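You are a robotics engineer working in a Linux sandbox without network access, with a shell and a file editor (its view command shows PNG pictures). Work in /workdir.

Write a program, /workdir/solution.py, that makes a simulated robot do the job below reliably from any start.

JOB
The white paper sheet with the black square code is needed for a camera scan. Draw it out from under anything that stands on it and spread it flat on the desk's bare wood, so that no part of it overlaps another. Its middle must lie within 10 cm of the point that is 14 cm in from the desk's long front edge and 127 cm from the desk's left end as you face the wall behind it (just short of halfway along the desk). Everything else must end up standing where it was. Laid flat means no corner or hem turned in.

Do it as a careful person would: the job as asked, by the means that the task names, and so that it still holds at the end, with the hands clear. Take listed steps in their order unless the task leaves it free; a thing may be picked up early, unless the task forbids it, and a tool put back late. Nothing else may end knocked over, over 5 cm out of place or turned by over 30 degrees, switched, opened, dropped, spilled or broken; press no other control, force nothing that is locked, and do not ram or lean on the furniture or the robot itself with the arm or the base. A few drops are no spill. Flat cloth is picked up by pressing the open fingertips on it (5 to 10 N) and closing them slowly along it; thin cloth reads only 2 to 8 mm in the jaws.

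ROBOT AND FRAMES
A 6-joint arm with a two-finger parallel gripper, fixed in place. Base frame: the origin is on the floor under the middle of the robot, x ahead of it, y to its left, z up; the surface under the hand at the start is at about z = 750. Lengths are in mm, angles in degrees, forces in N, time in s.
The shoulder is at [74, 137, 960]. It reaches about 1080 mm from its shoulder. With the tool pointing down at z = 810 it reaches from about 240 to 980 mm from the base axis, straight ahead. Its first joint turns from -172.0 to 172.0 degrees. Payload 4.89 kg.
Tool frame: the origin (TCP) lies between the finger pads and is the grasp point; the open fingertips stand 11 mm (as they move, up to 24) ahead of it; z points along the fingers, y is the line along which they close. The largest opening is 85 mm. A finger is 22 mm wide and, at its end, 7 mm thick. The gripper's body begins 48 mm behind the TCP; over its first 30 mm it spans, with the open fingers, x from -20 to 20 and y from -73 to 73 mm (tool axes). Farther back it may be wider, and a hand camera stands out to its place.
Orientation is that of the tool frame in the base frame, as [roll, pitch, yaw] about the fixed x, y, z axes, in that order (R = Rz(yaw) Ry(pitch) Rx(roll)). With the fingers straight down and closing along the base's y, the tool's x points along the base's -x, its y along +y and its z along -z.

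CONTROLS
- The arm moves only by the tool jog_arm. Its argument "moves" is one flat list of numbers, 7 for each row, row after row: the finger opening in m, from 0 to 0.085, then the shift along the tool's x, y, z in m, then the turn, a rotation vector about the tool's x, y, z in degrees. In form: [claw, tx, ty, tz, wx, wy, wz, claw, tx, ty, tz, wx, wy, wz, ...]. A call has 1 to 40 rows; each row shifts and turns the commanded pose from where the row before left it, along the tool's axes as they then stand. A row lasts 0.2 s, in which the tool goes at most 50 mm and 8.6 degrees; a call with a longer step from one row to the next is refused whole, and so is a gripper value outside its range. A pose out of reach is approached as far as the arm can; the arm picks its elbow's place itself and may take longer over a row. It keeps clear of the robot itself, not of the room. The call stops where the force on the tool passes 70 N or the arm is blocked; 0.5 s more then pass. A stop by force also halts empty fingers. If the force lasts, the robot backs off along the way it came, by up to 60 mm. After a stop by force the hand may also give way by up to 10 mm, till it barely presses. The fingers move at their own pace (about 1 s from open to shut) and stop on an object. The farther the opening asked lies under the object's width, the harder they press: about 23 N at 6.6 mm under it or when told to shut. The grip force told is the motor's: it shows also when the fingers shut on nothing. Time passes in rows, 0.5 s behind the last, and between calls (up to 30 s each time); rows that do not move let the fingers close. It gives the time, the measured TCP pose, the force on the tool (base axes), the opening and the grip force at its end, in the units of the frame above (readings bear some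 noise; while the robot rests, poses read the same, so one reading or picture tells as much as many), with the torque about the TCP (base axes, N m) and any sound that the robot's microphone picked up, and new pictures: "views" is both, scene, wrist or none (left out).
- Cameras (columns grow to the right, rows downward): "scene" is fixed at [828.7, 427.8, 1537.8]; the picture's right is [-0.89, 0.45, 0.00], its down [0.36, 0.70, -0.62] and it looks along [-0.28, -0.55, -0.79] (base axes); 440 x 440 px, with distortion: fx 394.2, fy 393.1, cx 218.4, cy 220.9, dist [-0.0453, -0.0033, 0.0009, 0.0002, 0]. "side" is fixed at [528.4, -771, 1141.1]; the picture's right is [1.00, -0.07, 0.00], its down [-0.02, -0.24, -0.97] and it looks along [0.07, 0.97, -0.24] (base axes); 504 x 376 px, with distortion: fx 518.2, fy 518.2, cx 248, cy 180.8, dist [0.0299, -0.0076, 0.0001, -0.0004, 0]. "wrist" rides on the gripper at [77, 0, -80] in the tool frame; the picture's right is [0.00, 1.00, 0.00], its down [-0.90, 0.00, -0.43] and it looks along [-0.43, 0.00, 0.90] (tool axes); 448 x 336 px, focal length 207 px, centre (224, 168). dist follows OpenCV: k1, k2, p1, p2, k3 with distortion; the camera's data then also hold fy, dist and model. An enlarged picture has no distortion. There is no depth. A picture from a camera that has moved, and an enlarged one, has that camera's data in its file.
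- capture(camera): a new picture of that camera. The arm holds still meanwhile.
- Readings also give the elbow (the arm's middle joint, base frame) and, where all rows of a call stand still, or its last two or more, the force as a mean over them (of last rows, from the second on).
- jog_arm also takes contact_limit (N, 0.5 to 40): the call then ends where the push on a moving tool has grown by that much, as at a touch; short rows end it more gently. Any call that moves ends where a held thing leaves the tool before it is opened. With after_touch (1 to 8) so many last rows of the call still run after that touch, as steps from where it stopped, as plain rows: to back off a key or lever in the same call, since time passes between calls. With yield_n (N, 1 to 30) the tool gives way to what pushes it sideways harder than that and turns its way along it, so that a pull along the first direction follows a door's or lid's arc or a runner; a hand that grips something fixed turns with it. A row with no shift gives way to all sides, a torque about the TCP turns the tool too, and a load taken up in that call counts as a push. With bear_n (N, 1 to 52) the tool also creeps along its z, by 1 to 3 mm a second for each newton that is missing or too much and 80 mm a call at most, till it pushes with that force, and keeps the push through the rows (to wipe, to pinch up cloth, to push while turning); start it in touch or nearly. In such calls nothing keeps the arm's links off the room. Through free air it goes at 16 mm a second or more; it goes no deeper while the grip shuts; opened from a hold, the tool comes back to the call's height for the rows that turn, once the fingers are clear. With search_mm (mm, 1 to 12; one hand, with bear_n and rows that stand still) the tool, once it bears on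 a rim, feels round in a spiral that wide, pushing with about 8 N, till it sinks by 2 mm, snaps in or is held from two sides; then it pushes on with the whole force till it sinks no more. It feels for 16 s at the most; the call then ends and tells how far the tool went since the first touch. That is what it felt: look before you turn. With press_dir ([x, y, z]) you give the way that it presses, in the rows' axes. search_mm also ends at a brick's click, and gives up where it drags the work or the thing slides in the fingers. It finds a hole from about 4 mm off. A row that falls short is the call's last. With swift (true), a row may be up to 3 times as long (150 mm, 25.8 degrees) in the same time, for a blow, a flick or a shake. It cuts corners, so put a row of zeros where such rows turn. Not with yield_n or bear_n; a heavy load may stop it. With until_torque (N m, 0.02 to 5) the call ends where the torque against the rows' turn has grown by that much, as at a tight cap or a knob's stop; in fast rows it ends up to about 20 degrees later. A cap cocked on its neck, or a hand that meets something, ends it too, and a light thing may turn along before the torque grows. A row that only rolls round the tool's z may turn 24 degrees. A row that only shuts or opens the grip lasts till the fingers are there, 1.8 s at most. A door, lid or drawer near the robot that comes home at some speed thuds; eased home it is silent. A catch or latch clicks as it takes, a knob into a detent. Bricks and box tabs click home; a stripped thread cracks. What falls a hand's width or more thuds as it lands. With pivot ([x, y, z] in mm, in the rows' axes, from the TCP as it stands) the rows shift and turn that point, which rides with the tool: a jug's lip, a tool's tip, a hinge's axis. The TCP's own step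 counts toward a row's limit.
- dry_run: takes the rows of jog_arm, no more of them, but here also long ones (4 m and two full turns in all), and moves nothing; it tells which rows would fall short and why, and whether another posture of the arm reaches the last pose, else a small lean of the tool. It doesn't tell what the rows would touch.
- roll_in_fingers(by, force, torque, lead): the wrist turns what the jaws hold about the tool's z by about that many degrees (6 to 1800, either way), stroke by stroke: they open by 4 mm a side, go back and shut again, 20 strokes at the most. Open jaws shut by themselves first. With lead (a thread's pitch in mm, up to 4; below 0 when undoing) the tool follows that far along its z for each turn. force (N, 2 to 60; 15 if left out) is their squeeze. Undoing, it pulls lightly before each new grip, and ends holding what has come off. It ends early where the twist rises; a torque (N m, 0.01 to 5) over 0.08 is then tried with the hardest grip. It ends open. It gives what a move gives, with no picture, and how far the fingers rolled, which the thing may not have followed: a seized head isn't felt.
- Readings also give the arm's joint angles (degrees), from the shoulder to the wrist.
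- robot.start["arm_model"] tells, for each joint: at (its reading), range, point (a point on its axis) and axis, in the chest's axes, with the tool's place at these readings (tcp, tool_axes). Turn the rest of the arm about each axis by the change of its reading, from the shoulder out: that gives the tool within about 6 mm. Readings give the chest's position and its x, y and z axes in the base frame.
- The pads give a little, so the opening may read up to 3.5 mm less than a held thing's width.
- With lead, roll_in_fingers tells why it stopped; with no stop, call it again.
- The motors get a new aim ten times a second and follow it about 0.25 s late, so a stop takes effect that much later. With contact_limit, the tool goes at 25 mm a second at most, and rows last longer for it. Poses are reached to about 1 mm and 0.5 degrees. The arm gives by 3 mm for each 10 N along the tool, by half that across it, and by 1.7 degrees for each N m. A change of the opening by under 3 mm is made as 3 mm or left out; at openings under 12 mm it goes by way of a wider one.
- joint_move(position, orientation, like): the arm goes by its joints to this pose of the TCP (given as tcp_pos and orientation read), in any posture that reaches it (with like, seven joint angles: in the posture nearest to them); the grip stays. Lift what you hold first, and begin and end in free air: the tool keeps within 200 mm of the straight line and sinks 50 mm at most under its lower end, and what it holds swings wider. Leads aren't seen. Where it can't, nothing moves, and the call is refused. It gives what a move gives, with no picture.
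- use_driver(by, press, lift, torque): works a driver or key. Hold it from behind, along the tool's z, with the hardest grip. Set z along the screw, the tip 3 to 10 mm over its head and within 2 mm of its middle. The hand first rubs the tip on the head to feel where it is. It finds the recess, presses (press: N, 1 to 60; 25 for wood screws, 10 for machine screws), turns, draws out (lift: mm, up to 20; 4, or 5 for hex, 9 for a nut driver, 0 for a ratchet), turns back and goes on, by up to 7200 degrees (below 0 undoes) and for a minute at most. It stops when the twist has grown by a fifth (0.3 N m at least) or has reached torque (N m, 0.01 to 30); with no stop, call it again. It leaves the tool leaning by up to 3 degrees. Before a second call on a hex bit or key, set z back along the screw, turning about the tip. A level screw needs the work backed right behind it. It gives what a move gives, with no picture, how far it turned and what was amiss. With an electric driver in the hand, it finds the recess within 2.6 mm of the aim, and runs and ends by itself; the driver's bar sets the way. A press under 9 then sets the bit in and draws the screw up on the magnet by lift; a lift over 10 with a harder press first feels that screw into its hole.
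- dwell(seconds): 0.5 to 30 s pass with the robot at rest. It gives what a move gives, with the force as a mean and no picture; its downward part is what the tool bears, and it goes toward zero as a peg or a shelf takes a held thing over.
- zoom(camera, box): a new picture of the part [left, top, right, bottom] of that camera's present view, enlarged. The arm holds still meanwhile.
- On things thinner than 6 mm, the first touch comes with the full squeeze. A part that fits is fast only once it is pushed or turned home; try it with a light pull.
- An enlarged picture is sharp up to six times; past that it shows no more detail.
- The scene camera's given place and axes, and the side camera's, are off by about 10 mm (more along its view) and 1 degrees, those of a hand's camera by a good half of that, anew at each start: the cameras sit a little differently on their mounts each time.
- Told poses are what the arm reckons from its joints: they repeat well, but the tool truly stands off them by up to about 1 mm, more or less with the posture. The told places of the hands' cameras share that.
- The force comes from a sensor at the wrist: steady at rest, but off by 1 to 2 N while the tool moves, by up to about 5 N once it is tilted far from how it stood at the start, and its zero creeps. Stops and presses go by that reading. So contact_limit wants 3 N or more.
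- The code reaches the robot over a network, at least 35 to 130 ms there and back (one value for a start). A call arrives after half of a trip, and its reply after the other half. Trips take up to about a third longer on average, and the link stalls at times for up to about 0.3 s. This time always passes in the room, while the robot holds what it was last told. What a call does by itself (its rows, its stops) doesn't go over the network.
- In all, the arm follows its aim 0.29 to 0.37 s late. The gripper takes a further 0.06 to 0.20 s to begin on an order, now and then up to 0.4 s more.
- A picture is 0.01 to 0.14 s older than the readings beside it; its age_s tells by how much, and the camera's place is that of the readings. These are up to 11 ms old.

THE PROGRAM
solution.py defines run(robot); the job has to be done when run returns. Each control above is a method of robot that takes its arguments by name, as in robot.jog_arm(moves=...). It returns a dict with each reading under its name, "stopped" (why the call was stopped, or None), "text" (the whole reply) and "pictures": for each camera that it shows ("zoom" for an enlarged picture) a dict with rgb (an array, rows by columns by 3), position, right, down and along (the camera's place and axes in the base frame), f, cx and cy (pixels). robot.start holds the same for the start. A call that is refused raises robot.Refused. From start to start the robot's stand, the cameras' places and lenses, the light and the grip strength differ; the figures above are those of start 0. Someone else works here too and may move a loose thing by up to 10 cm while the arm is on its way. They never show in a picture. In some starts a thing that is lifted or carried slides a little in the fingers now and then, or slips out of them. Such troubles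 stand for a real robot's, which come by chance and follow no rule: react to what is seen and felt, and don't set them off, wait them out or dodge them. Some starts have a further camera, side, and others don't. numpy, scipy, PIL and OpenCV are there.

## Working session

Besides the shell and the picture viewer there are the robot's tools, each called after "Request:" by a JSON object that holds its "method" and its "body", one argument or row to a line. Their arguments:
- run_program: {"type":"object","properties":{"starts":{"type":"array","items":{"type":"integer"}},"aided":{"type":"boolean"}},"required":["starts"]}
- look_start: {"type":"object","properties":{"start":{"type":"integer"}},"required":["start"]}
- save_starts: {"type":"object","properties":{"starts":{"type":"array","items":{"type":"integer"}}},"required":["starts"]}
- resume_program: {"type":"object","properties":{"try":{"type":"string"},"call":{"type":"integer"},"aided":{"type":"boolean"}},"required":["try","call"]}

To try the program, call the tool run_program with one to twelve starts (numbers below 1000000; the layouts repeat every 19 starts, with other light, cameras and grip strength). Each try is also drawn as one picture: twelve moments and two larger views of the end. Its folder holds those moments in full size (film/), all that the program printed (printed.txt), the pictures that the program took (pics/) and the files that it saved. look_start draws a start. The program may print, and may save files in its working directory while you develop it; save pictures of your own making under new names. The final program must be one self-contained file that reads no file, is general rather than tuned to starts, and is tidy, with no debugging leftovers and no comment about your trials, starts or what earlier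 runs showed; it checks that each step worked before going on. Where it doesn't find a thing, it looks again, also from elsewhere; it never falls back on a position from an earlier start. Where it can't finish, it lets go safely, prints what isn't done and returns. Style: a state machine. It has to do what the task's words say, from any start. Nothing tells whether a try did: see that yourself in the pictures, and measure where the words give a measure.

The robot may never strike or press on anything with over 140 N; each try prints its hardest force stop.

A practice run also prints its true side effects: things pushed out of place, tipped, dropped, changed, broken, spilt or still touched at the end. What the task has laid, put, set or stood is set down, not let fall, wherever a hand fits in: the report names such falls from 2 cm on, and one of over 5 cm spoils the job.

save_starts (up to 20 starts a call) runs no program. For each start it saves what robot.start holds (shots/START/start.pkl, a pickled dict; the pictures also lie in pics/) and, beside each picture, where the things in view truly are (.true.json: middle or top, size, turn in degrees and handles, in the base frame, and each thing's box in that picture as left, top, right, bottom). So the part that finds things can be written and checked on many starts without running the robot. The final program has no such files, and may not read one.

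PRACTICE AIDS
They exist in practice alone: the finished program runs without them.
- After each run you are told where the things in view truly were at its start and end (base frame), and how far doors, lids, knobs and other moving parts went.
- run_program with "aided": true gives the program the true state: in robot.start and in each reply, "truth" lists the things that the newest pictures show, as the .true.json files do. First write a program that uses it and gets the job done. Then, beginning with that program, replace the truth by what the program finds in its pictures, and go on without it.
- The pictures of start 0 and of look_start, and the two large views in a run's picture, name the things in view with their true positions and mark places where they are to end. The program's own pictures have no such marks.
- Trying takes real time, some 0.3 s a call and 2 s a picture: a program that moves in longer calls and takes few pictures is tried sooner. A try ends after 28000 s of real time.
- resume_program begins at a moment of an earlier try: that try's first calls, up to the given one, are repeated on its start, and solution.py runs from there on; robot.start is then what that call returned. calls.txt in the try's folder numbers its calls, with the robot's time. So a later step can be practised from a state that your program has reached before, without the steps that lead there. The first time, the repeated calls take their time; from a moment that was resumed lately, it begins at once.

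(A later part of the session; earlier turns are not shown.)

Request:
{"method": "run_program", "body": {
  "starts": [1001,2052,3107,4160,5219,6274]
}}

```text
start 1001: the program ran to its end; ended at 476 s after 296 calls; force stops 0; side effects: none; picture: runs/069_start1001/film.png
truly, at the start (base frame, mm): marker sheet middle [917.0, -37.0, 753.0], its own corners [[877.0, 140.0, 753.0], [763.0, -134.0, 753.0], [957.0, -215.0, 753.0], [1071.0, 59.0, 754.0]], 100% lying open; desk front strip top [600.0, -420.0, 750.0], turned -90.0 degrees; lock nut middle [857.0, -206.0, 877.0], turned -90.0 degrees; aisle side propeller middle [851.0, -190.0, 870.0], turned -90.0 degrees; aisle side small motor middle [857.0, -206.0, 857.0], turned to 0.0 degrees (shut 0.0, open 360.0)
truly, at the end (base frame, mm): marker sheet middle [614.0, -132.0, 750.0], its own corners [[509.0, 16.0, 750.0], [509.0, -281.0, 750.0], [719.0, -281.0, 750.0], [719.0, 16.0, 750.0]], 100% lying open; desk front strip top [600.0, -420.0, 750.0], turned -90.0 degrees; lock nut middle [856.0, -206.0, 877.0], turned -90.0 degrees; aisle side propeller middle [850.0, -190.0, 870.0], turned -90.0 degrees; aisle side small motor middle [856.0, -206.0, 857.0], turned to -0.0 degrees (shut 0.0, open 360.0); phone middle [934.0, -68.0, 828.0], turned -93.0 degrees; inner whip aerial middle [967.0, 34.0, 874.0], turned to -0.2 degrees (shut 0.0, open 75.0); receiver power button middle [945.0, 14.0, 825.0], slid to -0.0 (shut 0.0, open 1.0); receiver search button middle [941.0, 14.0, 811.0], slid to -0.0 (shut 0.0, open 1.0); receiver band button middle [937.0, 13.0, 798.0], slid to -0.0 (shut 0.0, open 1.0); receiver channel button middle [933.0, 13.0, 784.0], slid to -0.0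 (shut 0.0, open 1.0); propeller nut middle [1034.0, -36.0, 911.0], turned -90.0 degrees; outer whip aerial middle [966.0, 111.0, 877.0], turned to -0.3 degrees (shut 0.0, open 75.0); receiver record button middle [928.0, 13.0, 770.0], slid to -0.0 (shut 0.0, open 1.0); phone stand middle [970.0, -69.0, 785.0], turned to 44.0 degrees (shut 0.0, open 44.0); cream flight battery middle [983.0, -191.0, 881.0], turned -90.0 degrees
truly, parts that move: aisle side small motor turns from 0 (shut) to 360 (open) degrees: 0 at the start, 0 to 0 on the way, -0 at the end; battery strap turns from 0 (shut) to 150 (open) degrees: -0 at the start, -0 to -0 on the way, -0 at the end; inner whip aerial turns from 0 (shut) to 75 (open) degrees: -0 at the start, -0.2 to -0 on the way, -0.2 at the end; phone stand turns from 0 (shut) to 44 (open) degrees: 44 at the start, 43.8 to 44 on the way, 44 at the end; outer small motor turns from 0 (shut) to 360 (open) degrees: -0 at the start, -0 to -0 on the way, 0 at the end; receiver power button slides from 0 (shut) to 1 (open) mm: -0 at the start, -0 to -0 on the way, -0 at the end; receiver search button slides from 0 (shut) to 1 (open) mm: -0 at the start, -0 to -0 on the way, -0 at the end; receiver band button slides from 0 (shut) to 1 (open) mm: -0 at the start, -0 to -0 on the way, -0 at the end
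The phone has slipped; taking a new hold.
Done: the sheet lies flat in its place and the other things are back where they were.

start 2052: the program ran to its end; ended at 475 s after 289 calls; force stops 0; side effects: none; picture: runs/069_start2052/film.png
truly, at the start (base frame, mm): marker sheet middle [917.0, 63.0, 753.0], its own corners [[877.0, 240.0, 753.0], [763.0, -34.0, 753.0], [957.0, -115.0, 753.0], [1071.0, 159.0, 754.0]], 100% lying open; desk front strip top [600.0, -320.0, 750.0], turned -90.0 degrees; lock nut middle [857.0, -106.0, 877.0], turned -90.0 degrees; aisle side propeller middle [851.0, -90.0, 870.0], turned -90.0 degrees; aisle side small motor middle [857.0, -106.0, 857.0], turned to 0.0 degrees (shut 0.0, open 360.0)
truly, at the end (base frame, mm): marker sheet middle [614.0, -33.0, 750.0], its own corners [[510.0, 117.0, 750.0], [508.0, -180.0, 750.0], [718.0, -182.0, 750.0], [720.0, 115.0, 750.0]], 100% lying open; desk front strip top [600.0, -320.0, 750.0], turned -90.0 degrees; lock nut middle [856.0, -106.0, 877.0], turned -90.0 degrees; aisle side propeller middle [850.0, -90.0, 870.0], turned -90.0 degrees; aisle side small motor middle [856.0, -106.0, 857.0], turned to 0.0 degrees (shut 0.0, open 360.0); phone middle [938.0, 32.0, 828.0], turned -93.0 degrees; inner whip aerial middle [966.0, 134.0, 874.0], turned to -0.3 degrees (shut 0.0, open 75.0); receiver power button middle [944.0, 114.0, 825.0], slid to -0.0 (shut 0.0, open 1.0); receiver search button middle [940.0, 114.0, 811.0], slid to -0.0 (shut 0.0, open 1.0); receiver band button middle [936.0, 114.0, 798.0], slid to -0.0 (shut 0.0, open 1.0); receiver channel button middle [932.0, 113.0, 784.0], slid to -0.0 (shut 0.0, open 1.0); propeller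 nut middle [1034.0, 64.0, 911.0], turned -90.0 degrees; outer whip aerial middle [965.0, 211.0, 877.0], turned to -0.3 degrees (shut 0.0, open 75.0); receiver record button middle [927.0, 113.0, 770.0], slid to -0.0 (shut 0.0, open 1.0); cream flight battery middle [983.0, -91.0, 881.0], turned -90.0 degrees; phone stand middle [972.0, 31.0, 784.0], turned to 43.8 degrees (shut 0.0, open 44.0)
truly, parts that move: aisle side small motor turns from 0 (shut) to 360 (open) degrees: 0 at the start, 0 to 0 on the way, 0 at the end; battery strap turns from 0 (shut) to 150 (open) degrees: -0 at the start, -0 to -0 on the way, -0 at the end; phone stand turns from 0 (shut) to 44 (open) degrees: 44 at the start, 43.8 to 44 on the way, 43.8 at the end; inner whip aerial turns from 0 (shut) to 75 (open) degrees: -0 at the start, -0.3 to -0 on the way, -0.3 at the end; outer small motor turns from 0 (shut) to 360 (open) degrees: -0 at the start, -0 to -0 on the way, 0 at the end; receiver power button slides from 0 (shut) to 1 (open) mm: -0 at the start, -0 to -0 on the way, -0 at the end; receiver search button slides from 0 (shut) to 1 (open) mm: -0 at the start, -0 to -0 on the way, -0 at the end; receiver band button slides from 0 (shut) to 1 (open) mm: -0 at the start, -0 to -0 on the way, -0 at the end
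The phone has slipped; taking a new hold.
Done: the sheet lies flat in its place and the other things are back where they were.

start 3107: the program ran to its end; ended at 469 s after 279 calls; force stops 0; side effects: none; picture: runs/069_start3107/film.png
truly, at the start (base frame, mm): marker sheet middle [917.0, -37.0, 753.0], its own corners [[877.0, 140.0, 753.0], [763.0, -134.0, 753.0], [957.0, -215.0, 753.0], [1071.0, 60.0, 754.0]], 100% lying open; desk front strip top [600.0, -420.0, 750.0], turned -90.0 degrees; lock nut middle [857.0, -206.0, 877.0], turned -90.0 degrees; aisle side propeller middle [851.0, -190.0, 870.0], turned -90.0 degrees; aisle side small motor middle [857.0, -206.0, 857.0], turned to 0.0 degrees (shut 0.0, open 360.0); propeller nut middle [659.0, 297.0, 907.0], turned -90.0 degrees; phone middle [930.0, -76.0, 828.0], turned -93.0 degrees; aisle side heavy motor middle [659.0, 297.0, 860.0], turned to -0.0 degrees (shut 0.0, open 360.0); inner whip aerial middle [962.0, 31.0, 875.0], turned to -0.0 degrees (shut 0.0, open 75.0)
truly, at the end (base frame, mm): marker sheet middle [614.0, -129.0, 750.0], its own corners [[508.0, 19.0, 750.0], [509.0, -278.0, 750.0], [719.0, -277.0, 750.0], [718.0, 20.0, 750.0]], 100% lying open; desk front strip top [600.0, -420.0, 750.0], turned -90.0 degrees; lock nut middle [856.0, -206.0, 877.0], turned -90.0 degrees; aisle side propeller middle [850.0, -190.0, 870.0], turned -90.0 degrees; aisle side small motor middle [856.0, -206.0, 857.0], turned to -0.0 degrees (shut 0.0, open 360.0); phone middle [938.0, -67.0, 828.0], turned -93.0 degrees; inner whip aerial middle [965.0, 37.0, 874.0], turned to -0.3 degrees (shut 0.0, open 75.0); receiver power button middle [943.0,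 17.0, 825.0], slid to -0.0 (shut 0.0, open 1.0); receiver search button middle [939.0, 17.0, 811.0], slid to -0.0 (shut 0.0, open 1.0); receiver band button middle [934.0, 17.0, 798.0], slid to -0.0 (shut 0.0, open 1.0); receiver channel button middle [930.0, 17.0, 784.0], slid to -0.0 (shut 0.0, open 1.0); propeller nut middle [1034.0, -36.0, 911.0], turned -90.0 degrees; outer whip aerial middle [967.0, 113.0, 877.0], turned to -0.3 degrees (shut 0.0, open 75.0); receiver record button middle [926.0, 17.0, 770.0], slid to -0.0 (shut 0.0, open 1.0); cream flight battery middle [983.0, -190.0, 881.0], turned -90.0 degrees; phone stand middle [974.0, -69.0, 785.0], turned to 44.0 degrees (shut 0.0, open 44.0)
truly, parts that move: aisle side small motor turns from 0 (shut) to 360 (open) degrees: 0 at the start, 0 to 0 on the way, -0 at the end; aisle side heavy motor turns from 0 (shut) to 360 (open) degrees: -0 at the start, -0 to -0 on the way, 0 at the end; inner whip aerial turns from 0 (shut) to 75 (open) degrees: -0 at the start, -0.3 to -0 on the way, -0.3 at the end; battery strap turns from 0 (shut) to 150 (open) degrees: -0 at the start, -0 to -0 on the way, -0 at the end; outer small motor turns from 0 (shut) to 360 (open) degrees: -0 at the start, -0 to -0 on the way, -0 at the end; phone stand turns from 0 (shut) to 44 (open) degrees: 44 at the start, 43.8 to 44 on the way, 44 at the end; receiver power button slides from 0 (shut) to 1 (open) mm: -0 at the start, -0 to -0 on the way, -0 at the end; receiver search button slides from 0 (shut) to 1 (open) mm: -0 at the start, -0 to -0 on the way, -0 at the end
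The phone has slipped; taking a new hold.
Done: the sheet lies flat in its place and the other things are back where they were.

start 4160: the program ran to its end; ended at 466 s after 273 calls; force stops 0; side effects: none; picture: runs/069_start4160/film.png
truly, at the start (base frame, mm): marker sheet middle [917.0, 13.0, 753.0], its own corners [[877.0, 190.0, 753.0], [763.0, -84.0, 753.0], [957.0, -165.0, 753.0], [1071.0, 110.0, 754.0]], 100% lying open; desk front strip top [600.0, -370.0, 750.0], turned -90.0 degrees; flight pack middle [760.0, -582.0, 768.0], turned -97.0 degrees; aisle side propeller middle [851.0, -140.0, 870.0], turned -90.0 degrees; aisle side small motor middle [857.0, -156.0, 857.0], turned to 0.0 degrees (shut 0.0, open 360.0)
truly, at the end (base frame, mm): marker sheet middle [618.0, -83.0, 750.0], its own corners [[512.0, 64.0, 750.0], [515.0, -233.0, 750.0], [725.0, -231.0, 750.0], [722.0, 66.0, 750.0]], 100% lying open; desk front strip top [600.0, -370.0, 750.0], turned -90.0 degrees; lock nut middle [856.0, -156.0, 877.0], turned -90.0 degrees; aisle side propeller middle [850.0, -140.0, 870.0], turned -90.0 degrees; aisle side small motor middle [856.0, -156.0, 857.0], turned to 0.0 degrees (shut 0.0, open 360.0); phone middle [935.0, -17.0, 828.0], turned -92.0 degrees; inner whip aerial middle [972.0, 84.0, 874.0], turned to -0.3 degrees (shut 0.0, open 75.0); receiver power button middle [951.0, 62.0, 825.0], slid to -0.0 (shut 0.0, open 1.0); receiver search button middle [947.0, 62.0, 811.0], slid to -0.0 (shut 0.0, open 1.0); receiver band button middle [943.0, 62.0, 798.0], slid to -0.0 (shut 0.0, open 1.0); propeller nut middle [1034.0, 14.0, 911.0], turned -90.0 degrees; receiver channel button middle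 [939.0, 61.0, 784.0], slid to -0.0 (shut 0.0, open 1.0); outer whip aerial middle [967.0, 160.0, 877.0], turned to -0.3 degrees (shut 0.0, open 75.0); receiver record button middle [934.0, 61.0, 770.0], slid to -0.0 (shut 0.0, open 1.0); phone stand middle [970.0, -18.0, 784.0], turned to 43.6 degrees (shut 0.0, open 44.0); cream flight battery middle [984.0, -140.0, 881.0], turned -90.0 degrees
truly, parts that move: aisle side small motor turns from 0 (shut) to 360 (open) degrees: 0 at the start, 0 to 0 on the way, 0 at the end; battery strap turns from 0 (shut) to 150 (open) degrees: -0 at the start, -0 to -0 on the way, -0 at the end; outer small motor turns from 0 (shut) to 360 (open) degrees: -0 at the start, -0 to -0 on the way, -0 at the end; phone stand turns from 0 (shut) to 44 (open) degrees: 44 at the start, 43.6 to 44 on the way, 43.6 at the end; inner whip aerial turns from 0 (shut) to 75 (open) degrees: -0 at the start, -0.3 to -0 on the way, -0.3 at the end; receiver power button slides from 0 (shut) to 1 (open) mm: -0 at the start, -0 to -0 on the way, -0 at the end; receiver search button slides from 0 (shut) to 1 (open) mm: -0 at the start, -0 to -0 on the way, -0 at the end; receiver band button slides from 0 (shut) to 1 (open) mm: -0 at the start, -0 to -0 on the way, -0 at the end
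Done: the sheet lies flat in its place and the other things are back where they were.

start 5219: the program ran to its end; ended at 501 s after 302 calls; force stops 0; side effects: none; picture: runs/069_start5219/film.png
truly, at the start (base frame, mm): marker sheet middle [917.0, -37.0, 753.0], its own corners [[877.0, 140.0, 753.0], [763.0, -134.0, 753.0], [957.0, -215.0, 753.0], [1071.0, 60.0, 754.0]], 100% lying open; desk front strip top [600.0, -420.0, 750.0], turned -90.0 degrees; lock nut middle [857.0, -206.0, 877.0], turned -90.0 degrees; aisle side propeller middle [851.0, -190.0, 870.0], turned -90.0 degrees; aisle side small motor middle [857.0, -206.0, 857.0], turned to 0.0 degrees (shut 0.0, open 360.0)
truly, at the end (base frame, mm): marker sheet middle [614.0, -125.0, 750.0], its own corners [[507.0, 22.0, 750.0], [511.0, -275.0, 750.0], [721.0, -272.0, 750.0], [717.0, 25.0, 750.0]], 100% lying open; desk front strip top [600.0, -420.0, 750.0], turned -90.0 degrees; lock nut middle [856.0, -206.0, 877.0], turned -90.0 degrees; aisle side propeller middle [850.0, -190.0, 870.0], turned -90.0 degrees; aisle side small motor middle [856.0, -206.0, 857.0], turned to 0.0 degrees (shut 0.0, open 360.0); phone middle [938.0, -68.0, 828.0], turned -92.0 degrees; inner whip aerial middle [963.0, 36.0, 874.0], turned to -0.3 degrees (shut 0.0, open 75.0); receiver power button middle [941.0, 16.0, 825.0], slid to -0.0 (shut 0.0, open 1.0); receiver search button middle [937.0, 16.0, 811.0], slid to -0.0 (shut 0.0, open 1.0); receiver band button middle [932.0, 16.0, 798.0], slid to -0.0 (shut 0.0, open 1.0); receiver channel button middle [928.0, 16.0, 784.0], slid to -0.0 (shut 0.0, open 1.0); propeller nut middle [1034.0, -36.0, 911.0], turned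 -90.0 degrees; outer whip aerial middle [965.0, 112.0, 877.0], turned to -0.3 degrees (shut 0.0, open 75.0); receiver record button middle [924.0, 16.0, 770.0], slid to -0.0 (shut 0.0, open 1.0); cream flight battery middle [984.0, -190.0, 881.0], turned -90.0 degrees; phone stand middle [974.0, -69.0, 785.0], turned to 43.8 degrees (shut 0.0, open 44.0)
truly, parts that move: aisle side small motor turns from 0 (shut) to 360 (open) degrees: 0 at the start, 0 to 0 on the way, 0 at the end; battery strap turns from 0 (shut) to 150 (open) degrees: -0 at the start, -0 to -0 on the way, -0 at the end; inner whip aerial turns from 0 (shut) to 75 (open) degrees: -0 at the start, -0.3 to -0 on the way, -0.3 at the end; phone stand turns from 0 (shut) to 44 (open) degrees: 44 at the start, 43.7 to 44 on the way, 43.8 at the end; outer small motor turns from 0 (shut) to 360 (open) degrees: -0 at the start, -0 to -0 on the way, 0 at the end; receiver power button slides from 0 (shut) to 1 (open) mm: -0 at the start, -0 to -0 on the way, -0 at the end; receiver search button slides from 0 (shut) to 1 (open) mm: -0 at the start, -0 to -0 on the way, -0 at the end; receiver band button slides from 0 (shut) to 1 (open) mm: -0 at the start, -0 to -0 on the way, -0 at the end
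The phone has slipped; taking a new hold.
The phone has slipped; taking a new hold.
Done: the sheet lies flat in its place and the other things are back where they were.

start 6274: the program ran to its end; ended at 461 s after 280 calls; force stops 0; side effects: none; picture: runs/069_start6274/film.png
truly, at the start (base frame, mm): marker sheet middle [917.0, -37.0, 753.0], its own corners [[877.0, 140.0, 753.0], [763.0, -134.0, 753.0], [957.0, -215.0, 753.0], [1071.0, 60.0, 754.0]], 100% lying open; desk front strip top [600.0, -420.0, 750.0], turned -90.0 degrees
truly, at the end (base frame, mm): marker sheet middle [615.0, -126.0, 750.0], its own corners [[511.0, 23.0, 750.0], [510.0, -274.0, 750.0], [720.0, -275.0, 750.0], [721.0, 22.0, 750.0]], 100% lying open; desk front strip top [600.0, -420.0, 750.0], turned -90.0 degrees; lock nut middle [856.0, -206.0, 877.0], turned -90.0 degrees; aisle side propeller middle [850.0, -190.0, 870.0], turned -90.0 degrees; aisle side small motor middle [856.0, -206.0, 857.0], turned to -0.0 degrees (shut 0.0, open 360.0); phone middle [935.0, -65.0, 828.0], turned -93.0 degrees; inner whip aerial middle [964.0, 33.0, 874.0], turned to -0.3 degrees (shut 0.0, open 75.0); receiver power button middle [941.0, 14.0, 825.0], slid to -0.0 (shut 0.0, open 1.0); receiver search button middle [937.0, 14.0, 811.0], slid to -0.0 (shut 0.0, open 1.0); receiver band button middle [933.0, 14.0, 798.0], slid to -0.0 (shut 0.0, open 1.0); receiver channel button middle [928.0, 14.0, 784.0], slid to -0.0 (shut 0.0, open 1.0); propeller nut middle [1034.0, -36.0, 911.0], turned -90.0 degrees; receiver record button middle [924.0, 14.0, 770.0], slid to -0.0 (shut 0.0, open 1.0); outer whip aerial middle [968.0, 109.0, 877.0],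 turned to -0.3 degrees (shut 0.0, open 75.0); phone stand middle [971.0, -67.0, 785.0], turned to 44.0 degrees (shut 0.0, open 44.0); cream flight battery middle [984.0, -190.0, 881.0], turned -90.0 degrees
truly, parts that move: aisle side small motor turns from 0 (shut) to 360 (open) degrees: 0 at the start, 0 to 0 on the way, -0 at the end; battery strap turns from 0 (shut) to 150 (open) degrees: -0 at the start, -0 to -0 on the way, -0 at the end; outer small motor turns from 0 (shut) to 360 (open) degrees: -0 at the start, -0 to -0 on the way, 0 at the end; phone stand turns from 0 (shut) to 44 (open) degrees: 44 at the start, 43.8 to 44 on the way, 44 at the end; inner whip aerial turns from 0 (shut) to 75 (open) degrees: -0 at the start, -0.3 to -0 on the way, -0.3 at the end; receiver power button slides from 0 (shut) to 1 (open) mm: -0 at the start, -0 to -0 on the way, -0 at the end; receiver search button slides from 0 (shut) to 1 (open) mm: -0 at the start, -0 to -0 on the way, -0 at the end; receiver band button slides from 0 (shut) to 1 (open) mm: -0 at the start, -0 to -0 on the way, -0 at the end
The phone has slipped; taking a new hold.
Done: the sheet lies flat in its place and the other things are back where they were.
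```

View /workdir/runs/069_start2052/film.png

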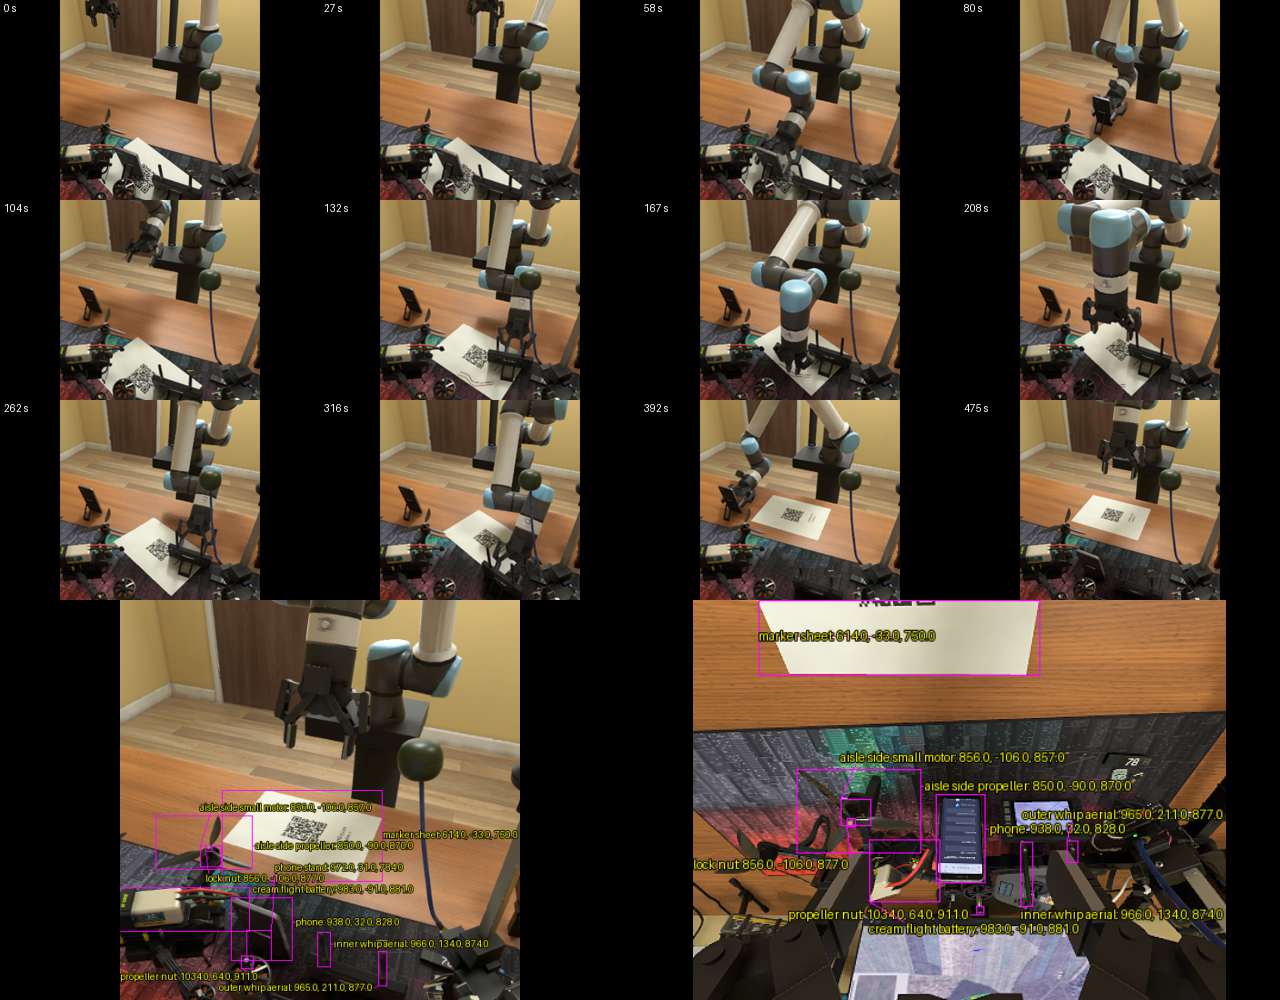

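```bash
cd /workdir && for r in runs/069_*; do echo $r; cat $r/printed.txt | tail -3; done; ls runs/069_start2052 | head -20; grep -o '"[^"]*goal[^"]*"' -r start0/pics/*.json | head
```

```text
runs/069_start1001
The phone has slipped; taking a new hold.
Done: the sheet lies flat in its place and the other things are back where they were.
runs/069_start2052
The phone has slipped; taking a new hold.
Done: the sheet lies flat in its place and the other things are back where they were.
runs/069_start3107
The phone has slipped; taking a new hold.
Done: the sheet lies flat in its place and the other things are back where they were.
runs/069_start4160
Done: the sheet lies flat in its place and the other things are back where they were.
runs/069_start5219
The phone has slipped; taking a new hold.
The phone has slipped; taking a new hold.
Done: the sheet lies flat in its place and the other things are back where they were.
runs/069_start6274
The phone has slipped; taking a new hold.
Done: the sheet lies flat in its place and the other things are back where they were.
calls.txt
film
film.png
pics
printed.txt
solution.py
```

Request:
{"method": "run_program", "body": {
  "starts": [7333,18386,29441,140498,351555,862610]
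}}

```text
start 7333: the program ran to its end; ended at 502 s after 300 calls; force stops 0; side effects: none; picture: runs/070_start7333/film.png
truly, at the start (base frame, mm): marker sheet middle [917.0, 13.0, 753.0], its own corners [[877.0, 190.0, 753.0], [763.0, -84.0, 753.0], [957.0, -165.0, 753.0], [1071.0, 110.0, 754.0]], 100% lying open; desk front strip top [600.0, -370.0, 750.0], turned -90.0 degrees; propeller nut middle [659.0, 347.0, 907.0], turned -90.0 degrees; aisle side heavy motor middle [659.0, 347.0, 860.0], turned to -0.0 degrees (shut 0.0, open 360.0); lock nut middle [857.0, -156.0, 877.0], turned -90.0 degrees; aisle side propeller middle [851.0, -140.0, 870.0], turned -90.0 degrees; aisle side small motor middle [857.0, -156.0, 857.0], turned to 0.0 degrees (shut 0.0, open 360.0)
truly, at the end (base frame, mm): marker sheet middle [615.0, -76.0, 750.0], its own corners [[509.0, 72.0, 750.0], [511.0, -225.0, 750.0], [721.0, -225.0, 750.0], [719.0, 72.0, 750.0]], 100% lying open; desk front strip top [600.0, -370.0, 750.0], turned -90.0 degrees; lock nut middle [856.0, -156.0, 877.0], turned -90.0 degrees; aisle side propeller middle [850.0, -140.0, 870.0], turned -90.0 degrees; aisle side small motor middle [856.0, -156.0, 857.0], turned to 0.0 degrees (shut 0.0, open 360.0); phone middle [940.0, -17.0, 828.0], turned -93.0 degrees; inner whip aerial middle [966.0, 85.0, 874.0], turned to -0.3 degrees (shut 0.0, open 75.0); receiver power button middle [944.0, 65.0, 825.0], slid to -0.0 (shut 0.0, open 1.0); receiver search button middle [940.0, 65.0, 811.0], slid to -0.0 (shut 0.0, open 1.0); receiver band button middle [936.0, 65.0, 798.0], slid to -0.0 (shut 0.0, open 1.0); receiver channel button middle [932.0, 65.0, 784.0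], slid to -0.0 (shut 0.0, open 1.0); propeller nut middle [1034.0, 14.0, 911.0], turned -90.0 degrees; outer whip aerial middle [965.0, 162.0, 877.0], turned to -0.3 degrees (shut 0.0, open 75.0); receiver record button middle [927.0, 65.0, 770.0], slid to -0.0 (shut 0.0, open 1.0); cream flight battery middle [983.0, -140.0, 881.0], turned -90.0 degrees; phone stand middle [975.0, -19.0, 784.0], turned to 44.0 degrees (shut 0.0, open 44.0)
truly, parts that move: aisle side heavy motor turns from 0 (shut) to 360 (open) degrees: -0 at the start, -0 to -0 on the way, -0 at the end; aisle side small motor turns from 0 (shut) to 360 (open) degrees: 0 at the start, 0 to 0 on the way, 0 at the end; battery strap turns from 0 (shut) to 150 (open) degrees: -0 at the start, -0 to -0 on the way, -0 at the end; inner whip aerial turns from 0 (shut) to 75 (open) degrees: -0 at the start, -0.3 to -0 on the way, -0.3 at the end; phone stand turns from 0 (shut) to 44 (open) degrees: 44 at the start, 43.8 to 44 on the way, 44 at the end; inner heavy motor turns from 0 (shut) to 360 (open) degrees: -0 at the start, -0 to -0 on the way, -0 at the end; receiver power button slides from 0 (shut) to 1 (open) mm: -0 at the start, -0 to -0 on the way, -0 at the end; receiver search button slides from 0 (shut) to 1 (open) mm: -0 at the start, -0 to -0 on the way, -0 at the end
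The phone has slipped; taking a new hold.
The phone has slipped; taking a new hold.
Setback in opening the receiver's stand as it was: the receiver is not in sight.
Done: the sheet lies flat in its place and the other things are back where they were.

start 18386: the program ran to its end; ended at 640 s after 382 calls; force stops 0; side effects: none; picture: runs/070_start18386/film.png
truly, at the start (base frame, mm): marker sheet middle [917.0, -37.0, 753.0], its own corners [[877.0, 140.0, 753.0], [763.0, -134.0, 753.0], [957.0, -215.0, 753.0], [1071.0, 60.0, 754.0]], 100% lying open; desk front strip top [600.0, -420.0, 750.0], turned -90.0 degrees; propeller nut middle [659.0, 297.0, 907.0], turned -90.0 degrees; aisle side heavy motor middle [659.0, 297.0, 860.0], turned to -0.0 degrees (shut 0.0, open 360.0); usb stick middle [844.0, 195.0, 758.0], turned -4.0 degrees
truly, at the end (base frame, mm): marker sheet middle [611.0, -128.0, 750.0], its own corners [[506.0, 20.0, 750.0], [507.0, -277.0, 750.0], [717.0, -276.0, 750.0], [716.0, 21.0, 750.0]], 100% lying open; desk front strip top [600.0, -420.0, 750.0], turned -90.0 degrees; lock nut middle [856.0, -206.0, 877.0], turned -90.0 degrees; aisle side propeller middle [850.0, -190.0, 870.0], turned -90.0 degrees; aisle side small motor middle [856.0, -206.0, 857.0], turned to -0.0 degrees (shut 0.0, open 360.0); phone middle [934.0, -66.0, 828.0], turned -92.0 degrees; inner whip aerial middle [961.0, 32.0, 874.0], turned to -0.3 degrees (shut 0.0, open 75.0); receiver power button middle [938.0, 13.0, 825.0], slid to -0.0 (shut 0.0, open 1.0); receiver search button middle [934.0, 13.0, 811.0], slid to -0.0 (shut 0.0, open 1.0); receiver band button middle [930.0, 13.0, 798.0], slid to -0.0 (shut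 0.0, open 1.0); black jumper wire middle [896.0, -37.0, 754.0]; receiver channel button middle [925.0, 13.0, 784.0], slid to -0.0 (shut 0.0, open 1.0); outer whip aerial middle [964.0, 109.0, 877.0], turned to -0.3 degrees (shut 0.0, open 75.0); propeller nut middle [1034.0, -36.0, 911.0], turned -90.0 degrees; receiver record button middle [921.0, 13.0, 770.0], slid to -0.0 (shut 0.0, open 1.0); cream flight battery middle [984.0, -190.0, 881.0], turned -90.0 degrees
truly, parts that move: aisle side heavy motor turns from 0 (shut) to 360 (open) degrees: -0 at the start, -0 to -0 on the way, -0 at the end; aisle side small motor turns from 0 (shut) to 360 (open) degrees: 0 at the start, 0 to 0 on the way, -0 at the end; battery strap turns from 0 (shut) to 150 (open) degrees: -0 at the start, -0 to -0 on the way, -0 at the end; outer small motor turns from 0 (shut) to 360 (open) degrees: -0 at the start, -0 to -0 on the way, 0 at the end; inner whip aerial turns from 0 (shut) to 75 (open) degrees: -0 at the start, -0.3 to -0 on the way, -0.3 at the end; receiver power button slides from 0 (shut) to 1 (open) mm: -0 at the start, -0 to -0 on the way, -0 at the end; receiver search button slides from 0 (shut) to 1 (open) mm: -0 at the start, -0 to -0 on the way, -0 at the end; receiver band button slides from 0 (shut) to 1 (open) mm: -0 at the start, -0 to -0 on the way, -0 at the end
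The phone has slipped; taking a new hold.
Setback in putting the wires back: a wire is not in sight.
Setback in putting the wires back: a wire is not in sight.
Setback in putting the wires back: a wire is not in sight.
Setback in putting the wires back: a wire is not in sight.
Setback in putting the wires back: a wire is not in sight.
Setback in putting the wires back: a wire is not in sight.
The phone has slipped; taking a new hold.
The phone has slipped; taking a new hold.
Not done: putting the wires back (a wire is not in sight).

start 29441: the program ran to its end; ended at 528 s after 309 calls; force stops 0; side effects: none; picture: runs/070_start29441/film.png
truly, at the start (base frame, mm): marker sheet middle [917.0, -37.0, 753.0], its own corners [[877.0, 140.0, 753.0], [763.0, -134.0, 753.0], [957.0, -215.0, 753.0], [1071.0, 60.0, 754.0]], 100% lying open; desk front strip top [600.0, -420.0, 750.0], turned -90.0 degrees; propeller nut middle [659.0, 297.0, 907.0], turned -90.0 degrees; aisle side heavy motor middle [659.0, 297.0, 860.0], turned to -0.0 degrees (shut 0.0, open 360.0)
truly, at the end (base frame, mm): marker sheet middle [616.0, -129.0, 750.0], its own corners [[510.0, 19.0, 750.0], [513.0, -278.0, 750.0], [723.0, -276.0, 750.0], [720.0, 21.0, 750.0]], 100% lying open; desk front strip top [600.0, -420.0, 750.0], turned -90.0 degrees; lock nut middle [856.0, -206.0, 877.0], turned -90.0 degrees; aisle side propeller middle [850.0, -190.0, 870.0], turned -90.0 degrees; aisle side small motor middle [856.0, -206.0, 857.0], turned to 0.0 degrees (shut 0.0, open 360.0); phone middle [936.0, -67.0, 828.0], turned -93.0 degrees; inner whip aerial middle [960.0, 22.0, 874.0], turned to -0.4 degrees (shut 0.0, open 75.0); receiver power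 button middle [937.0, 3.0, 825.0], slid to -0.0 (shut 0.0, open 1.0); receiver search button middle [933.0, 3.0, 811.0], slid to -0.0 (shut 0.0, open 1.0); receiver band button middle [928.0, 4.0, 798.0], slid to -0.0 (shut 0.0, open 1.0); receiver channel button middle [924.0, 4.0, 784.0], slid to -0.0 (shut 0.0, open 1.0); outer whip aerial middle [965.0, 99.0, 877.0], turned to -0.4 degrees (shut 0.0, open 75.0); receiver record button middle [920.0, 4.0, 770.0], slid to -0.0 (shut 0.0, open 1.0); propeller nut middle [1034.0, -36.0, 911.0], turned -90.0 degrees; video receiver middle [940.0, 65.0, 793.0], turned -93.0 degrees; cream flight battery middle [983.0, -190.0, 881.0], turned -90.0 degrees
truly, parts that move: aisle side heavy motor turns from 0 (shut) to 360 (open) degrees: -0 at the start, -0 to -0 on the way, 0 at the end; aisle side small motor turns from 0 (shut) to 360 (open) degrees: 0 at the start, 0 to 0 on the way, 0 at the end; battery strap turns from 0 (shut) to 150 (open) degrees: -0 at the start, -0 to -0 on the way, -0 at the end; phone stand turns from 0 (shut) to 44 (open) degrees: 44 at the start, 43.5 to 44 on the way, 44 at the end; inner whip aerial turns from 0 (shut) to 75 (open) degrees: -0 at the start, -0.4 to -0 on the way, -0.4 at the end; inner heavy motor turns from 0 (shut) to 360 (open) degrees: -0 at the start, -0 to -0 on the way, -0 at the end; receiver power button slides from 0 (shut) to 1 (open) mm: -0 at the start, -0 to -0 on the way, -0 at the end; receiver search button slides from 0 (shut) to 1 (open) mm: -0 at the start, -0 to -0 on the way, -0 at the end
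Done: the sheet lies flat in its place and the other things are back where they were.

start 140498: the program ran to its end; ended at 451 s after 277 calls; force stops 0; side effects: none; picture: runs/070_start140498/film.png
truly, at the start (base frame, mm): marker sheet middle [917.0, 63.0, 753.0], its own corners [[877.0, 240.0, 753.0], [763.0, -34.0, 753.0], [957.0, -115.0, 753.0], [1071.0, 159.0, 754.0]], 100% lying open; desk front strip top [600.0, -320.0, 750.0], turned -90.0 degrees; lock nut middle [857.0, -106.0, 877.0], turned -90.0 degrees; aisle side propeller middle [851.0, -90.0, 870.0], turned -90.0 degrees; aisle side small motor middle [857.0, -106.0, 857.0], turned to 0.0 degrees (shut 0.0, open 360.0); lock nut middle [959.0, -283.0, 877.0], turned -90.0 degrees; outer propeller middle [947.0, -293.0, 870.0], turned -90.0 degrees
truly, at the end (base frame, mm): marker sheet middle [614.0, -31.0, 750.0], its own corners [[508.0, 116.0, 751.0], [510.0, -181.0, 750.0], [720.0, -179.0, 750.0], [718.0, 118.0, 750.0]], 100% lying open; desk front strip top [600.0, -320.0, 750.0], turned -90.0 degrees; lock nut middle [856.0, -106.0, 877.0], turned -90.0 degrees; aisle side propeller middle [850.0, -90.0, 870.0], turned -90.0 degrees; aisle side small motor middle [856.0, -106.0, 857.0], turned to -0.0 degrees (shut 0.0, open 360.0); phone middle [937.0, 32.0, 828.0], turned -93.0 degrees; inner whip aerial middle [966.0, 136.0, 874.0], turned to -0.3 degrees (shut 0.0, open 75.0); receiver power button middle [943.0, 116.0, 825.0], slid to -0.0 (shut 0.0, open 1.0); receiver search button middle [939.0, 116.0, 811.0], slid to -0.0 (shut 0.0, open 1.0); receiver band button middle [935.0, 116.0, 798.0], slid to -0.0 (shut 0.0, open 1.0); receiver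 channel button middle [931.0, 116.0, 784.0], slid to -0.0 (shut 0.0, open 1.0); propeller nut middle [1034.0, 64.0, 911.0], turned -90.0 degrees; receiver record button middle [927.0, 116.0, 770.0], slid to -0.0 (shut 0.0, open 1.0); outer whip aerial middle [968.0, 212.0, 877.0], turned to -0.3 degrees (shut 0.0, open 75.0); cream flight battery middle [983.0, -91.0, 881.0], turned -90.0 degrees; phone stand middle [972.0, 30.0, 784.0], turned to 44.0 degrees (shut 0.0, open 44.0)
truly, parts that move: aisle side small motor turns from 0 (shut) to 360 (open) degrees: 0 at the start, 0 to 0 on the way, -0 at the end; battery strap turns from 0 (shut) to 150 (open) degrees: -0 at the start, -0 to -0 on the way, -0 at the end; receiver power button slides from 0 (shut) to 1 (open) mm: -0 at the start, -0 to -0 on the way, -0 at the end; outer small motor turns from 0 (shut) to 360 (open) degrees: -0 at the start, -0 to -0 on the way, 0 at the end; receiver search button slides from 0 (shut) to 1 (open) mm: -0 at the start, -0 to -0 on the way, -0 at the end; receiver band button slides from 0 (shut) to 1 (open) mm: -0 at the start, -0 to -0 on the way, -0 at the end; phone stand turns from 0 (shut) to 44 (open) degrees: 44 at the start, 43.8 to 44 on the way, 44 at the end; receiver channel button slides from 0 (shut) to 1 (open) mm: -0 at the start, -0 to -0 on the way, -0 at the end
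The phone has slipped; taking a new hold.
Done: the sheet lies flat in its place and the other things are back where they were.

start 351555: the program ran to its end; ended at 450 s after 262 calls; force stops 0; side effects: none; picture: runs/070_start351555/film.png
truly, at the start (base frame, mm): marker sheet middle [917.0, 13.0, 753.0], its own corners [[877.0, 190.0, 753.0], [763.0, -84.0, 753.0], [957.0, -165.0, 753.0], [1071.0, 110.0, 754.0]], 100% lying open; desk front strip top [600.0, -370.0, 750.0], turned -90.0 degrees; lock nut middle [857.0, -156.0, 877.0], turned -90.0 degrees; aisle side propeller middle [851.0, -140.0, 870.0], turned -90.0 degrees; aisle side small motor middle [857.0, -156.0, 857.0], turned to 0.0 degrees (shut 0.0, open 360.0)
truly, at the end (base frame, mm): marker sheet middle [614.0, -85.0, 750.0], its own corners [[510.0, 64.0, 752.0], [509.0, -233.0, 750.0], [719.0, -234.0, 750.0], [719.0, 63.0, 750.0]], 100% lying open; desk front strip top [600.0, -370.0, 750.0], turned -90.0 degrees; lock nut middle [856.0, -156.0, 877.0], turned -90.0 degrees; aisle side propeller middle [850.0, -140.0, 870.0], turned -90.0 degrees; aisle side small motor middle [856.0, -156.0, 857.0], turned to -0.0 degrees (shut 0.0, open 360.0); phone middle [937.0, -18.0, 828.0], turned -93.0 degrees; inner whip aerial middle [967.0, 83.0, 874.0], turned to -0.3 degrees (shut 0.0, open 75.0); receiver power button middle [945.0, 63.0, 825.0], slid to -0.0 (shut 0.0, open 1.0); receiver search button middle [940.0, 63.0, 811.0], slid to -0.0 (shut 0.0, open 1.0); receiver band button middle [936.0, 63.0, 798.0], slid to -0.0 (shut 0.0, open 1.0); receiver channel button middle [932.0, 63.0, 784.0], slid to -0.0 (shut 0.0, open 1.0); propeller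 nut middle [1034.0, 14.0, 911.0], turned -90.0 degrees; outer whip aerial middle [967.0, 160.0, 877.0], turned to -0.3 degrees (shut 0.0, open 75.0); receiver record button middle [928.0, 63.0, 770.0], slid to -0.0 (shut 0.0, open 1.0); cream flight battery middle [984.0, -140.0, 881.0], turned -90.0 degrees; phone stand middle [972.0, -20.0, 784.0], turned to 44.0 degrees (shut 0.0, open 44.0)
truly, parts that move: aisle side small motor turns from 0 (shut) to 360 (open) degrees: 0 at the start, 0 to 0 on the way, -0 at the end; battery strap turns from 0 (shut) to 150 (open) degrees: -0 at the start, -0 to -0 on the way, -0 at the end; outer small motor turns from 0 (shut) to 360 (open) degrees: -0 at the start, -0 to -0 on the way, 0 at the end; phone stand turns from 0 (shut) to 44 (open) degrees: 44 at the start, 43.5 to 44 on the way, 44 at the end; inner whip aerial turns from 0 (shut) to 75 (open) degrees: -0 at the start, -0.3 to -0 on the way, -0.3 at the end; receiver power button slides from 0 (shut) to 1 (open) mm: -0 at the start, -0 to -0 on the way, -0 at the end; receiver search button slides from 0 (shut) to 1 (open) mm: -0 at the start, -0 to -0 on the way, -0 at the end; receiver band button slides from 0 (shut) to 1 (open) mm: -0 at the start, -0 to -0 on the way, -0 at the end
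Done: the sheet lies flat in its place and the other things are back where they were.

start 862610: the program ran to its end; ended at 488 s after 300 calls; force stops 0; side effects: none; picture: runs/070_start862610/film.png
truly, at the start (base frame, mm): marker sheet middle [917.0, -37.0, 753.0], its own corners [[877.0, 140.0, 753.0], [763.0, -134.0, 753.0], [957.0, -215.0, 753.0], [1071.0, 60.0, 754.0]], 100% lying open; desk front strip top [600.0, -420.0, 750.0], turned -90.0 degrees; lock nut middle [857.0, -206.0, 877.0], turned -90.0 degrees; aisle side propeller middle [851.0, -190.0, 870.0], turned -90.0 degrees; aisle side small motor middle [857.0, -206.0, 857.0], turned to 0.0 degrees (shut 0.0, open 360.0)
truly, at the end (base frame, mm): marker sheet middle [613.0, -126.0, 750.0], its own corners [[507.0, 22.0, 752.0], [509.0, -275.0, 750.0], [719.0, -274.0, 750.0], [717.0, 23.0, 750.0]], 100% lying open; desk front strip top [600.0, -420.0, 750.0], turned -90.0 degrees; lock nut middle [856.0, -206.0, 877.0], turned -90.0 degrees; aisle side propeller middle [850.0, -190.0, 870.0], turned -90.0 degrees; aisle side small motor middle [856.0, -206.0, 857.0], turned to -0.0 degrees (shut 0.0, open 360.0); phone middle [935.0, -67.0, 828.0], turned -92.0 degrees; inner whip aerial middle [962.0, 33.0, 874.0], turned to -0.3 degrees (shut 0.0, open 75.0); receiver power button middle [939.0, 14.0, 825.0], slid to -0.0 (shut 0.0, open 1.0); receiver search button middle [935.0, 14.0, 811.0], slid to -0.0 (shut 0.0, open 1.0); receiver band button middle [931.0, 14.0, 798.0], slid to -0.0 (shut 0.0, open 1.0); receiver channel button middle [926.0, 14.0, 784.0], slid to -0.0 (shut 0.0, open 1.0); propeller nut middle [1034.0, -36.0, 911.0], turned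 -90.0 degrees; receiver record button middle [922.0, 14.0, 770.0], slid to -0.0 (shut 0.0, open 1.0); outer whip aerial middle [966.0, 109.0, 877.0], turned to -0.3 degrees (shut 0.0, open 75.0); phone stand middle [970.0, -68.0, 784.0], turned to 44.0 degrees (shut 0.0, open 44.0); cream flight battery middle [983.0, -190.0, 881.0], turned -90.0 degrees
truly, parts that move: aisle side small motor turns from 0 (shut) to 360 (open) degrees: 0 at the start, 0 to 0 on the way, -0 at the end; battery strap turns from 0 (shut) to 150 (open) degrees: -0 at the start, -0 to -0 on the way, -0 at the end; outer small motor turns from 0 (shut) to 360 (open) degrees: -0 at the start, -0 to -0 on the way, 0 at the end; phone stand turns from 0 (shut) to 44 (open) degrees: 44 at the start, 43.8 to 44 on the way, 44 at the end; inner whip aerial turns from 0 (shut) to 75 (open) degrees: -0 at the start, -0.3 to -0 on the way, -0.3 at the end; receiver power button slides from 0 (shut) to 1 (open) mm: -0 at the start, -0 to -0 on the way, -0 at the end; receiver search button slides from 0 (shut) to 1 (open) mm: -0 at the start, -0 to -0 on the way, -0 at the end; receiver band button slides from 0 (shut) to 1 (open) mm: -0 at the start, -0 to -0 on the way, -0 at the end
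The phone has slipped; taking a new hold.
The phone has slipped; taking a new hold.
Done: the sheet lies flat in its place and the other things are back where they were.
```

```bash
cd /workdir && sed -n '112,200p' runs/070_start18386/calls.txt | cut -c1-150; ls runs/070_start18386/pics | grep png | tr '\n' ' '; cat show.py
```

```text
112 179.5 s jog_arm
113 179.6 s zoom
114 181.2 s jog_arm
115 181.3 s zoom
116 186.6 s jog_arm
117 193.9 s jog_arm
118 195.7 s jog_arm
119 197.3 s jog_arm
120 198.7 s jog_arm
121 200.8 s jog_arm
122 201.7 s jog_arm
123 202.8 s jog_arm
124 204.8 s jog_arm
125 206.1 s jog_arm
126 208.2 s jog_arm
127 209.1 s jog_arm
128 210.1 s jog_arm
129 212.0 s jog_arm
130 213.3 s jog_arm
131 215.5 s jog_arm
132 216.4 s jog_arm
133 217.3 s jog_arm
134 219.3 s jog_arm
135 220.7 s jog_arm
136 222.6 s jog_arm
137 223.5 s jog_arm
138 224.4 s jog_arm
139 225.3 s jog_arm
140 227.9 s jog_arm
141 230.4 s jog_arm
142 230.4 s zoom
143 232.9 s jog_arm
144 233.0 s zoom
145 237.2 s jog_arm
146 237.2 s zoom
147 239.9 s jog_arm
148 240.0 s zoom
149 242.6 s jog_arm
150 250.1 s jog_arm
151 253.5 s jog_arm
152 255.5 s jog_arm
153 256.8 s jog_arm
154 258.9 s jog_arm
155 261.3 s jog_arm
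156 263.4 s jog_arm
157 265.5 s jog_arm
158 267.6 s jog_arm
159 268.6 s jog_arm
160 269.5 s jog_arm
161 271.4 s jog_arm
162 274.0 s jog_arm
163 276.7 s jog_arm
164 276.7 s zoom
165 279.2 s jog_arm
166 279.4 s zoom
167 283.6 s jog_arm
168 283.6 s zoom
169 286.4 s jog_arm
170 286.4 s zoom
171 289.9 s jog_arm
172 297.4 s jog_arm
173 300.7 s jog_arm
174 302.7 s jog_arm
175 304.0 s jog_arm
176 306.1 s jog_arm
177 308.3 s jog_arm
178 310.4 s jog_arm
179 312.7 s jog_arm
180 314.9 s jog_arm
181 315.8 s jog_arm
182 316.7 s jog_arm
183 318.6 s jog_arm
184 321.1 s jog_arm
185 323.7 s jog_arm
186 323.7 s zoom
187 326.1 s jog_arm
188 326.2 s zoom
189 330.7 s jog_arm
190 330.8 s zoom
191 333.5 s jog_arm
192 333.6 s zoom
193 336.4 s jog_arm
194 343.7 s jog_arm
195 347.1 s jog_arm
196 349.2 s jog_arm
197 350.5 s jog_arm
198 352.6 s jog_arm
199 354.8 s jog_arm
200 356.9 s jog_arm
000_scene.png 000_side.png 000_wrist.png 002_wrist.png 006_zoom.png 011_zoom.png 013_zoom.png 016_zoom.png 018_zoom.png 021_wrist.png 023_zoom.png 026_zoom.png 028_zoom.png 030_zoom.png 033_zoom.png 035_zoom.png 040_zoom.png 042_zoom.png 046_wrist.png 048_wrist.png 052_wrist.png 058_zoom.png 060_zoom.png 063_zoom.png 067_wrist.png 069_wrist.png 071_wrist.png 074_wrist.png 076_wrist.png 079_wrist.png 081_wrist.png 084_wrist.png 086_wrist.png 089_wrist.png 091_wrist.png 095_wrist.png 100_zoom.png 105_zoom.png 123_zoom.png 134_zoom.png 136_zoom.png 138_zoom.png 169_zoom.png 172_zoom.png 174_zoom.png 176_zoom.png 194_zoom.png 197_zoom.png 199_zoom.png 201_zoom.png 219_zoom.png 221_zoom.png 223_zoom.png 226_zoom.png 243_zoom.png 246_zoom.png 248_zoom.png 250_zoom.png 252_zoom.png 254_zoom.png 256_zoom.png 259_zoom.png 261_zoom.png 263_zoom.png 265_zoom.png 267_zoom.png 269_zoom.png 272_zoom.png 274_zoom.png 289_zoom.png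 291_zoom.png 301_zoom.png 303_zoom.png 305_zoom.png 316_zoom.png 318_zoom.png 320_zoom.png 331_zoom.png 333_zoom.png 335_zoom.png 339_zoom.png 341_zoom.png 344_wrist.png 346_wrist.png 349_wrist.png 353_wrist.png 358_zoom.png 360_zoom.png 362_zoom.png 365_wrist.png 367_wrist.png 370_wrist.png 373_wrist.png 379_zoom.png 381_zoom.png 383_zoom.png 386_wrist.png 388_wrist.png 390_wrist.png 392_wrist.png 394_wrist.png 397_wrist.png 399_wrist.png 401_wrist.png 403_wrist.png 405_wrist.png 407_wrist.png 410_wrist.png 415_zoom.png 420_zoom.png 422_zoom.png 424_zoom.png 426_zoom.png 428_zoom.png """show.py out cols scale run:n ..."""
import sys,pickle,numpy as np,cv2
from PIL import Image
out,cols,sc=sys.argv[1],int(sys.argv[2]),float(sys.argv[3]); ims=[]
for a in sys.argv[4:]:
    r,ns=a.split(':')
    for n in ns.split(','):
        p=pickle.load(open(f'/workdir/runs/{r}/v{int(n):03d}.pkl','rb')); im=cv2.resize(np.array(p['rgb']),None,fx=sc,fy=sc,interpolation=cv2.INTER_CUBIC)
        cv2.putText(im,f'{r[-7:]}:{n}',(5,15),0,0.5,(255,255,0),1); ims.append(im)
h=max(i.shape[0] for i in ims); w=max(i.shape[1] for i in ims); rows=(len(ims)+cols-1)//cols
o=np.zeros((rows*h,cols*w,3),np.uint8)
for k,i in enumerate(ims): o[k//cols*h:k//cols*h+i.shape[0],k%cols*w:k%cols*w+i.shape[1]]=i
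Image.fromarray(o).save(out); print(o.shape)
```

```bash
cd /workdir && cat > sp.py <<'P'
"""sp.py out cols scale run:n,n (numbers of the run's pics folder)"""
import sys,glob,numpy as np,cv2
from PIL import Image
out,cols,sc=sys.argv[1],int(sys.argv[2]),float(sys.argv[3]); ims=[]
for a in sys.argv[4:]:
    r,ns=a.split(':')
    for n in ns.split(','):
        im=cv2.resize(np.array(Image.open(glob.glob(f'/workdir/runs/{r}/pics/{int(n):03d}_*.png')[0]).convert('RGB')),None,fx=sc,fy=sc,interpolation=cv2.INTER_CUBIC)
        cv2.putText(im,f'{r[-7:]}:{n}',(5,15),0,0.5,(255,255,0),1); ims.append(im)
h=max(i.shape[0] for i in ims); w=max(i.shape[1] for i in ims); rows=(len(ims)+cols-1)//cols
o=np.zeros((rows*h,cols*w,3),np.uint8)
for k,i in enumerate(ims): o[k//cols*h:k//cols*h+i.shape[0],k%cols*w:k%cols*w+i.shape[1]]=i
Image.fromarray(o).save(out); print(o.shape)
P
python sp.py pics/a.png 3 1.0 070_start18386:136,138,172,176,197,201
```

```text
(672, 1344, 3)
```

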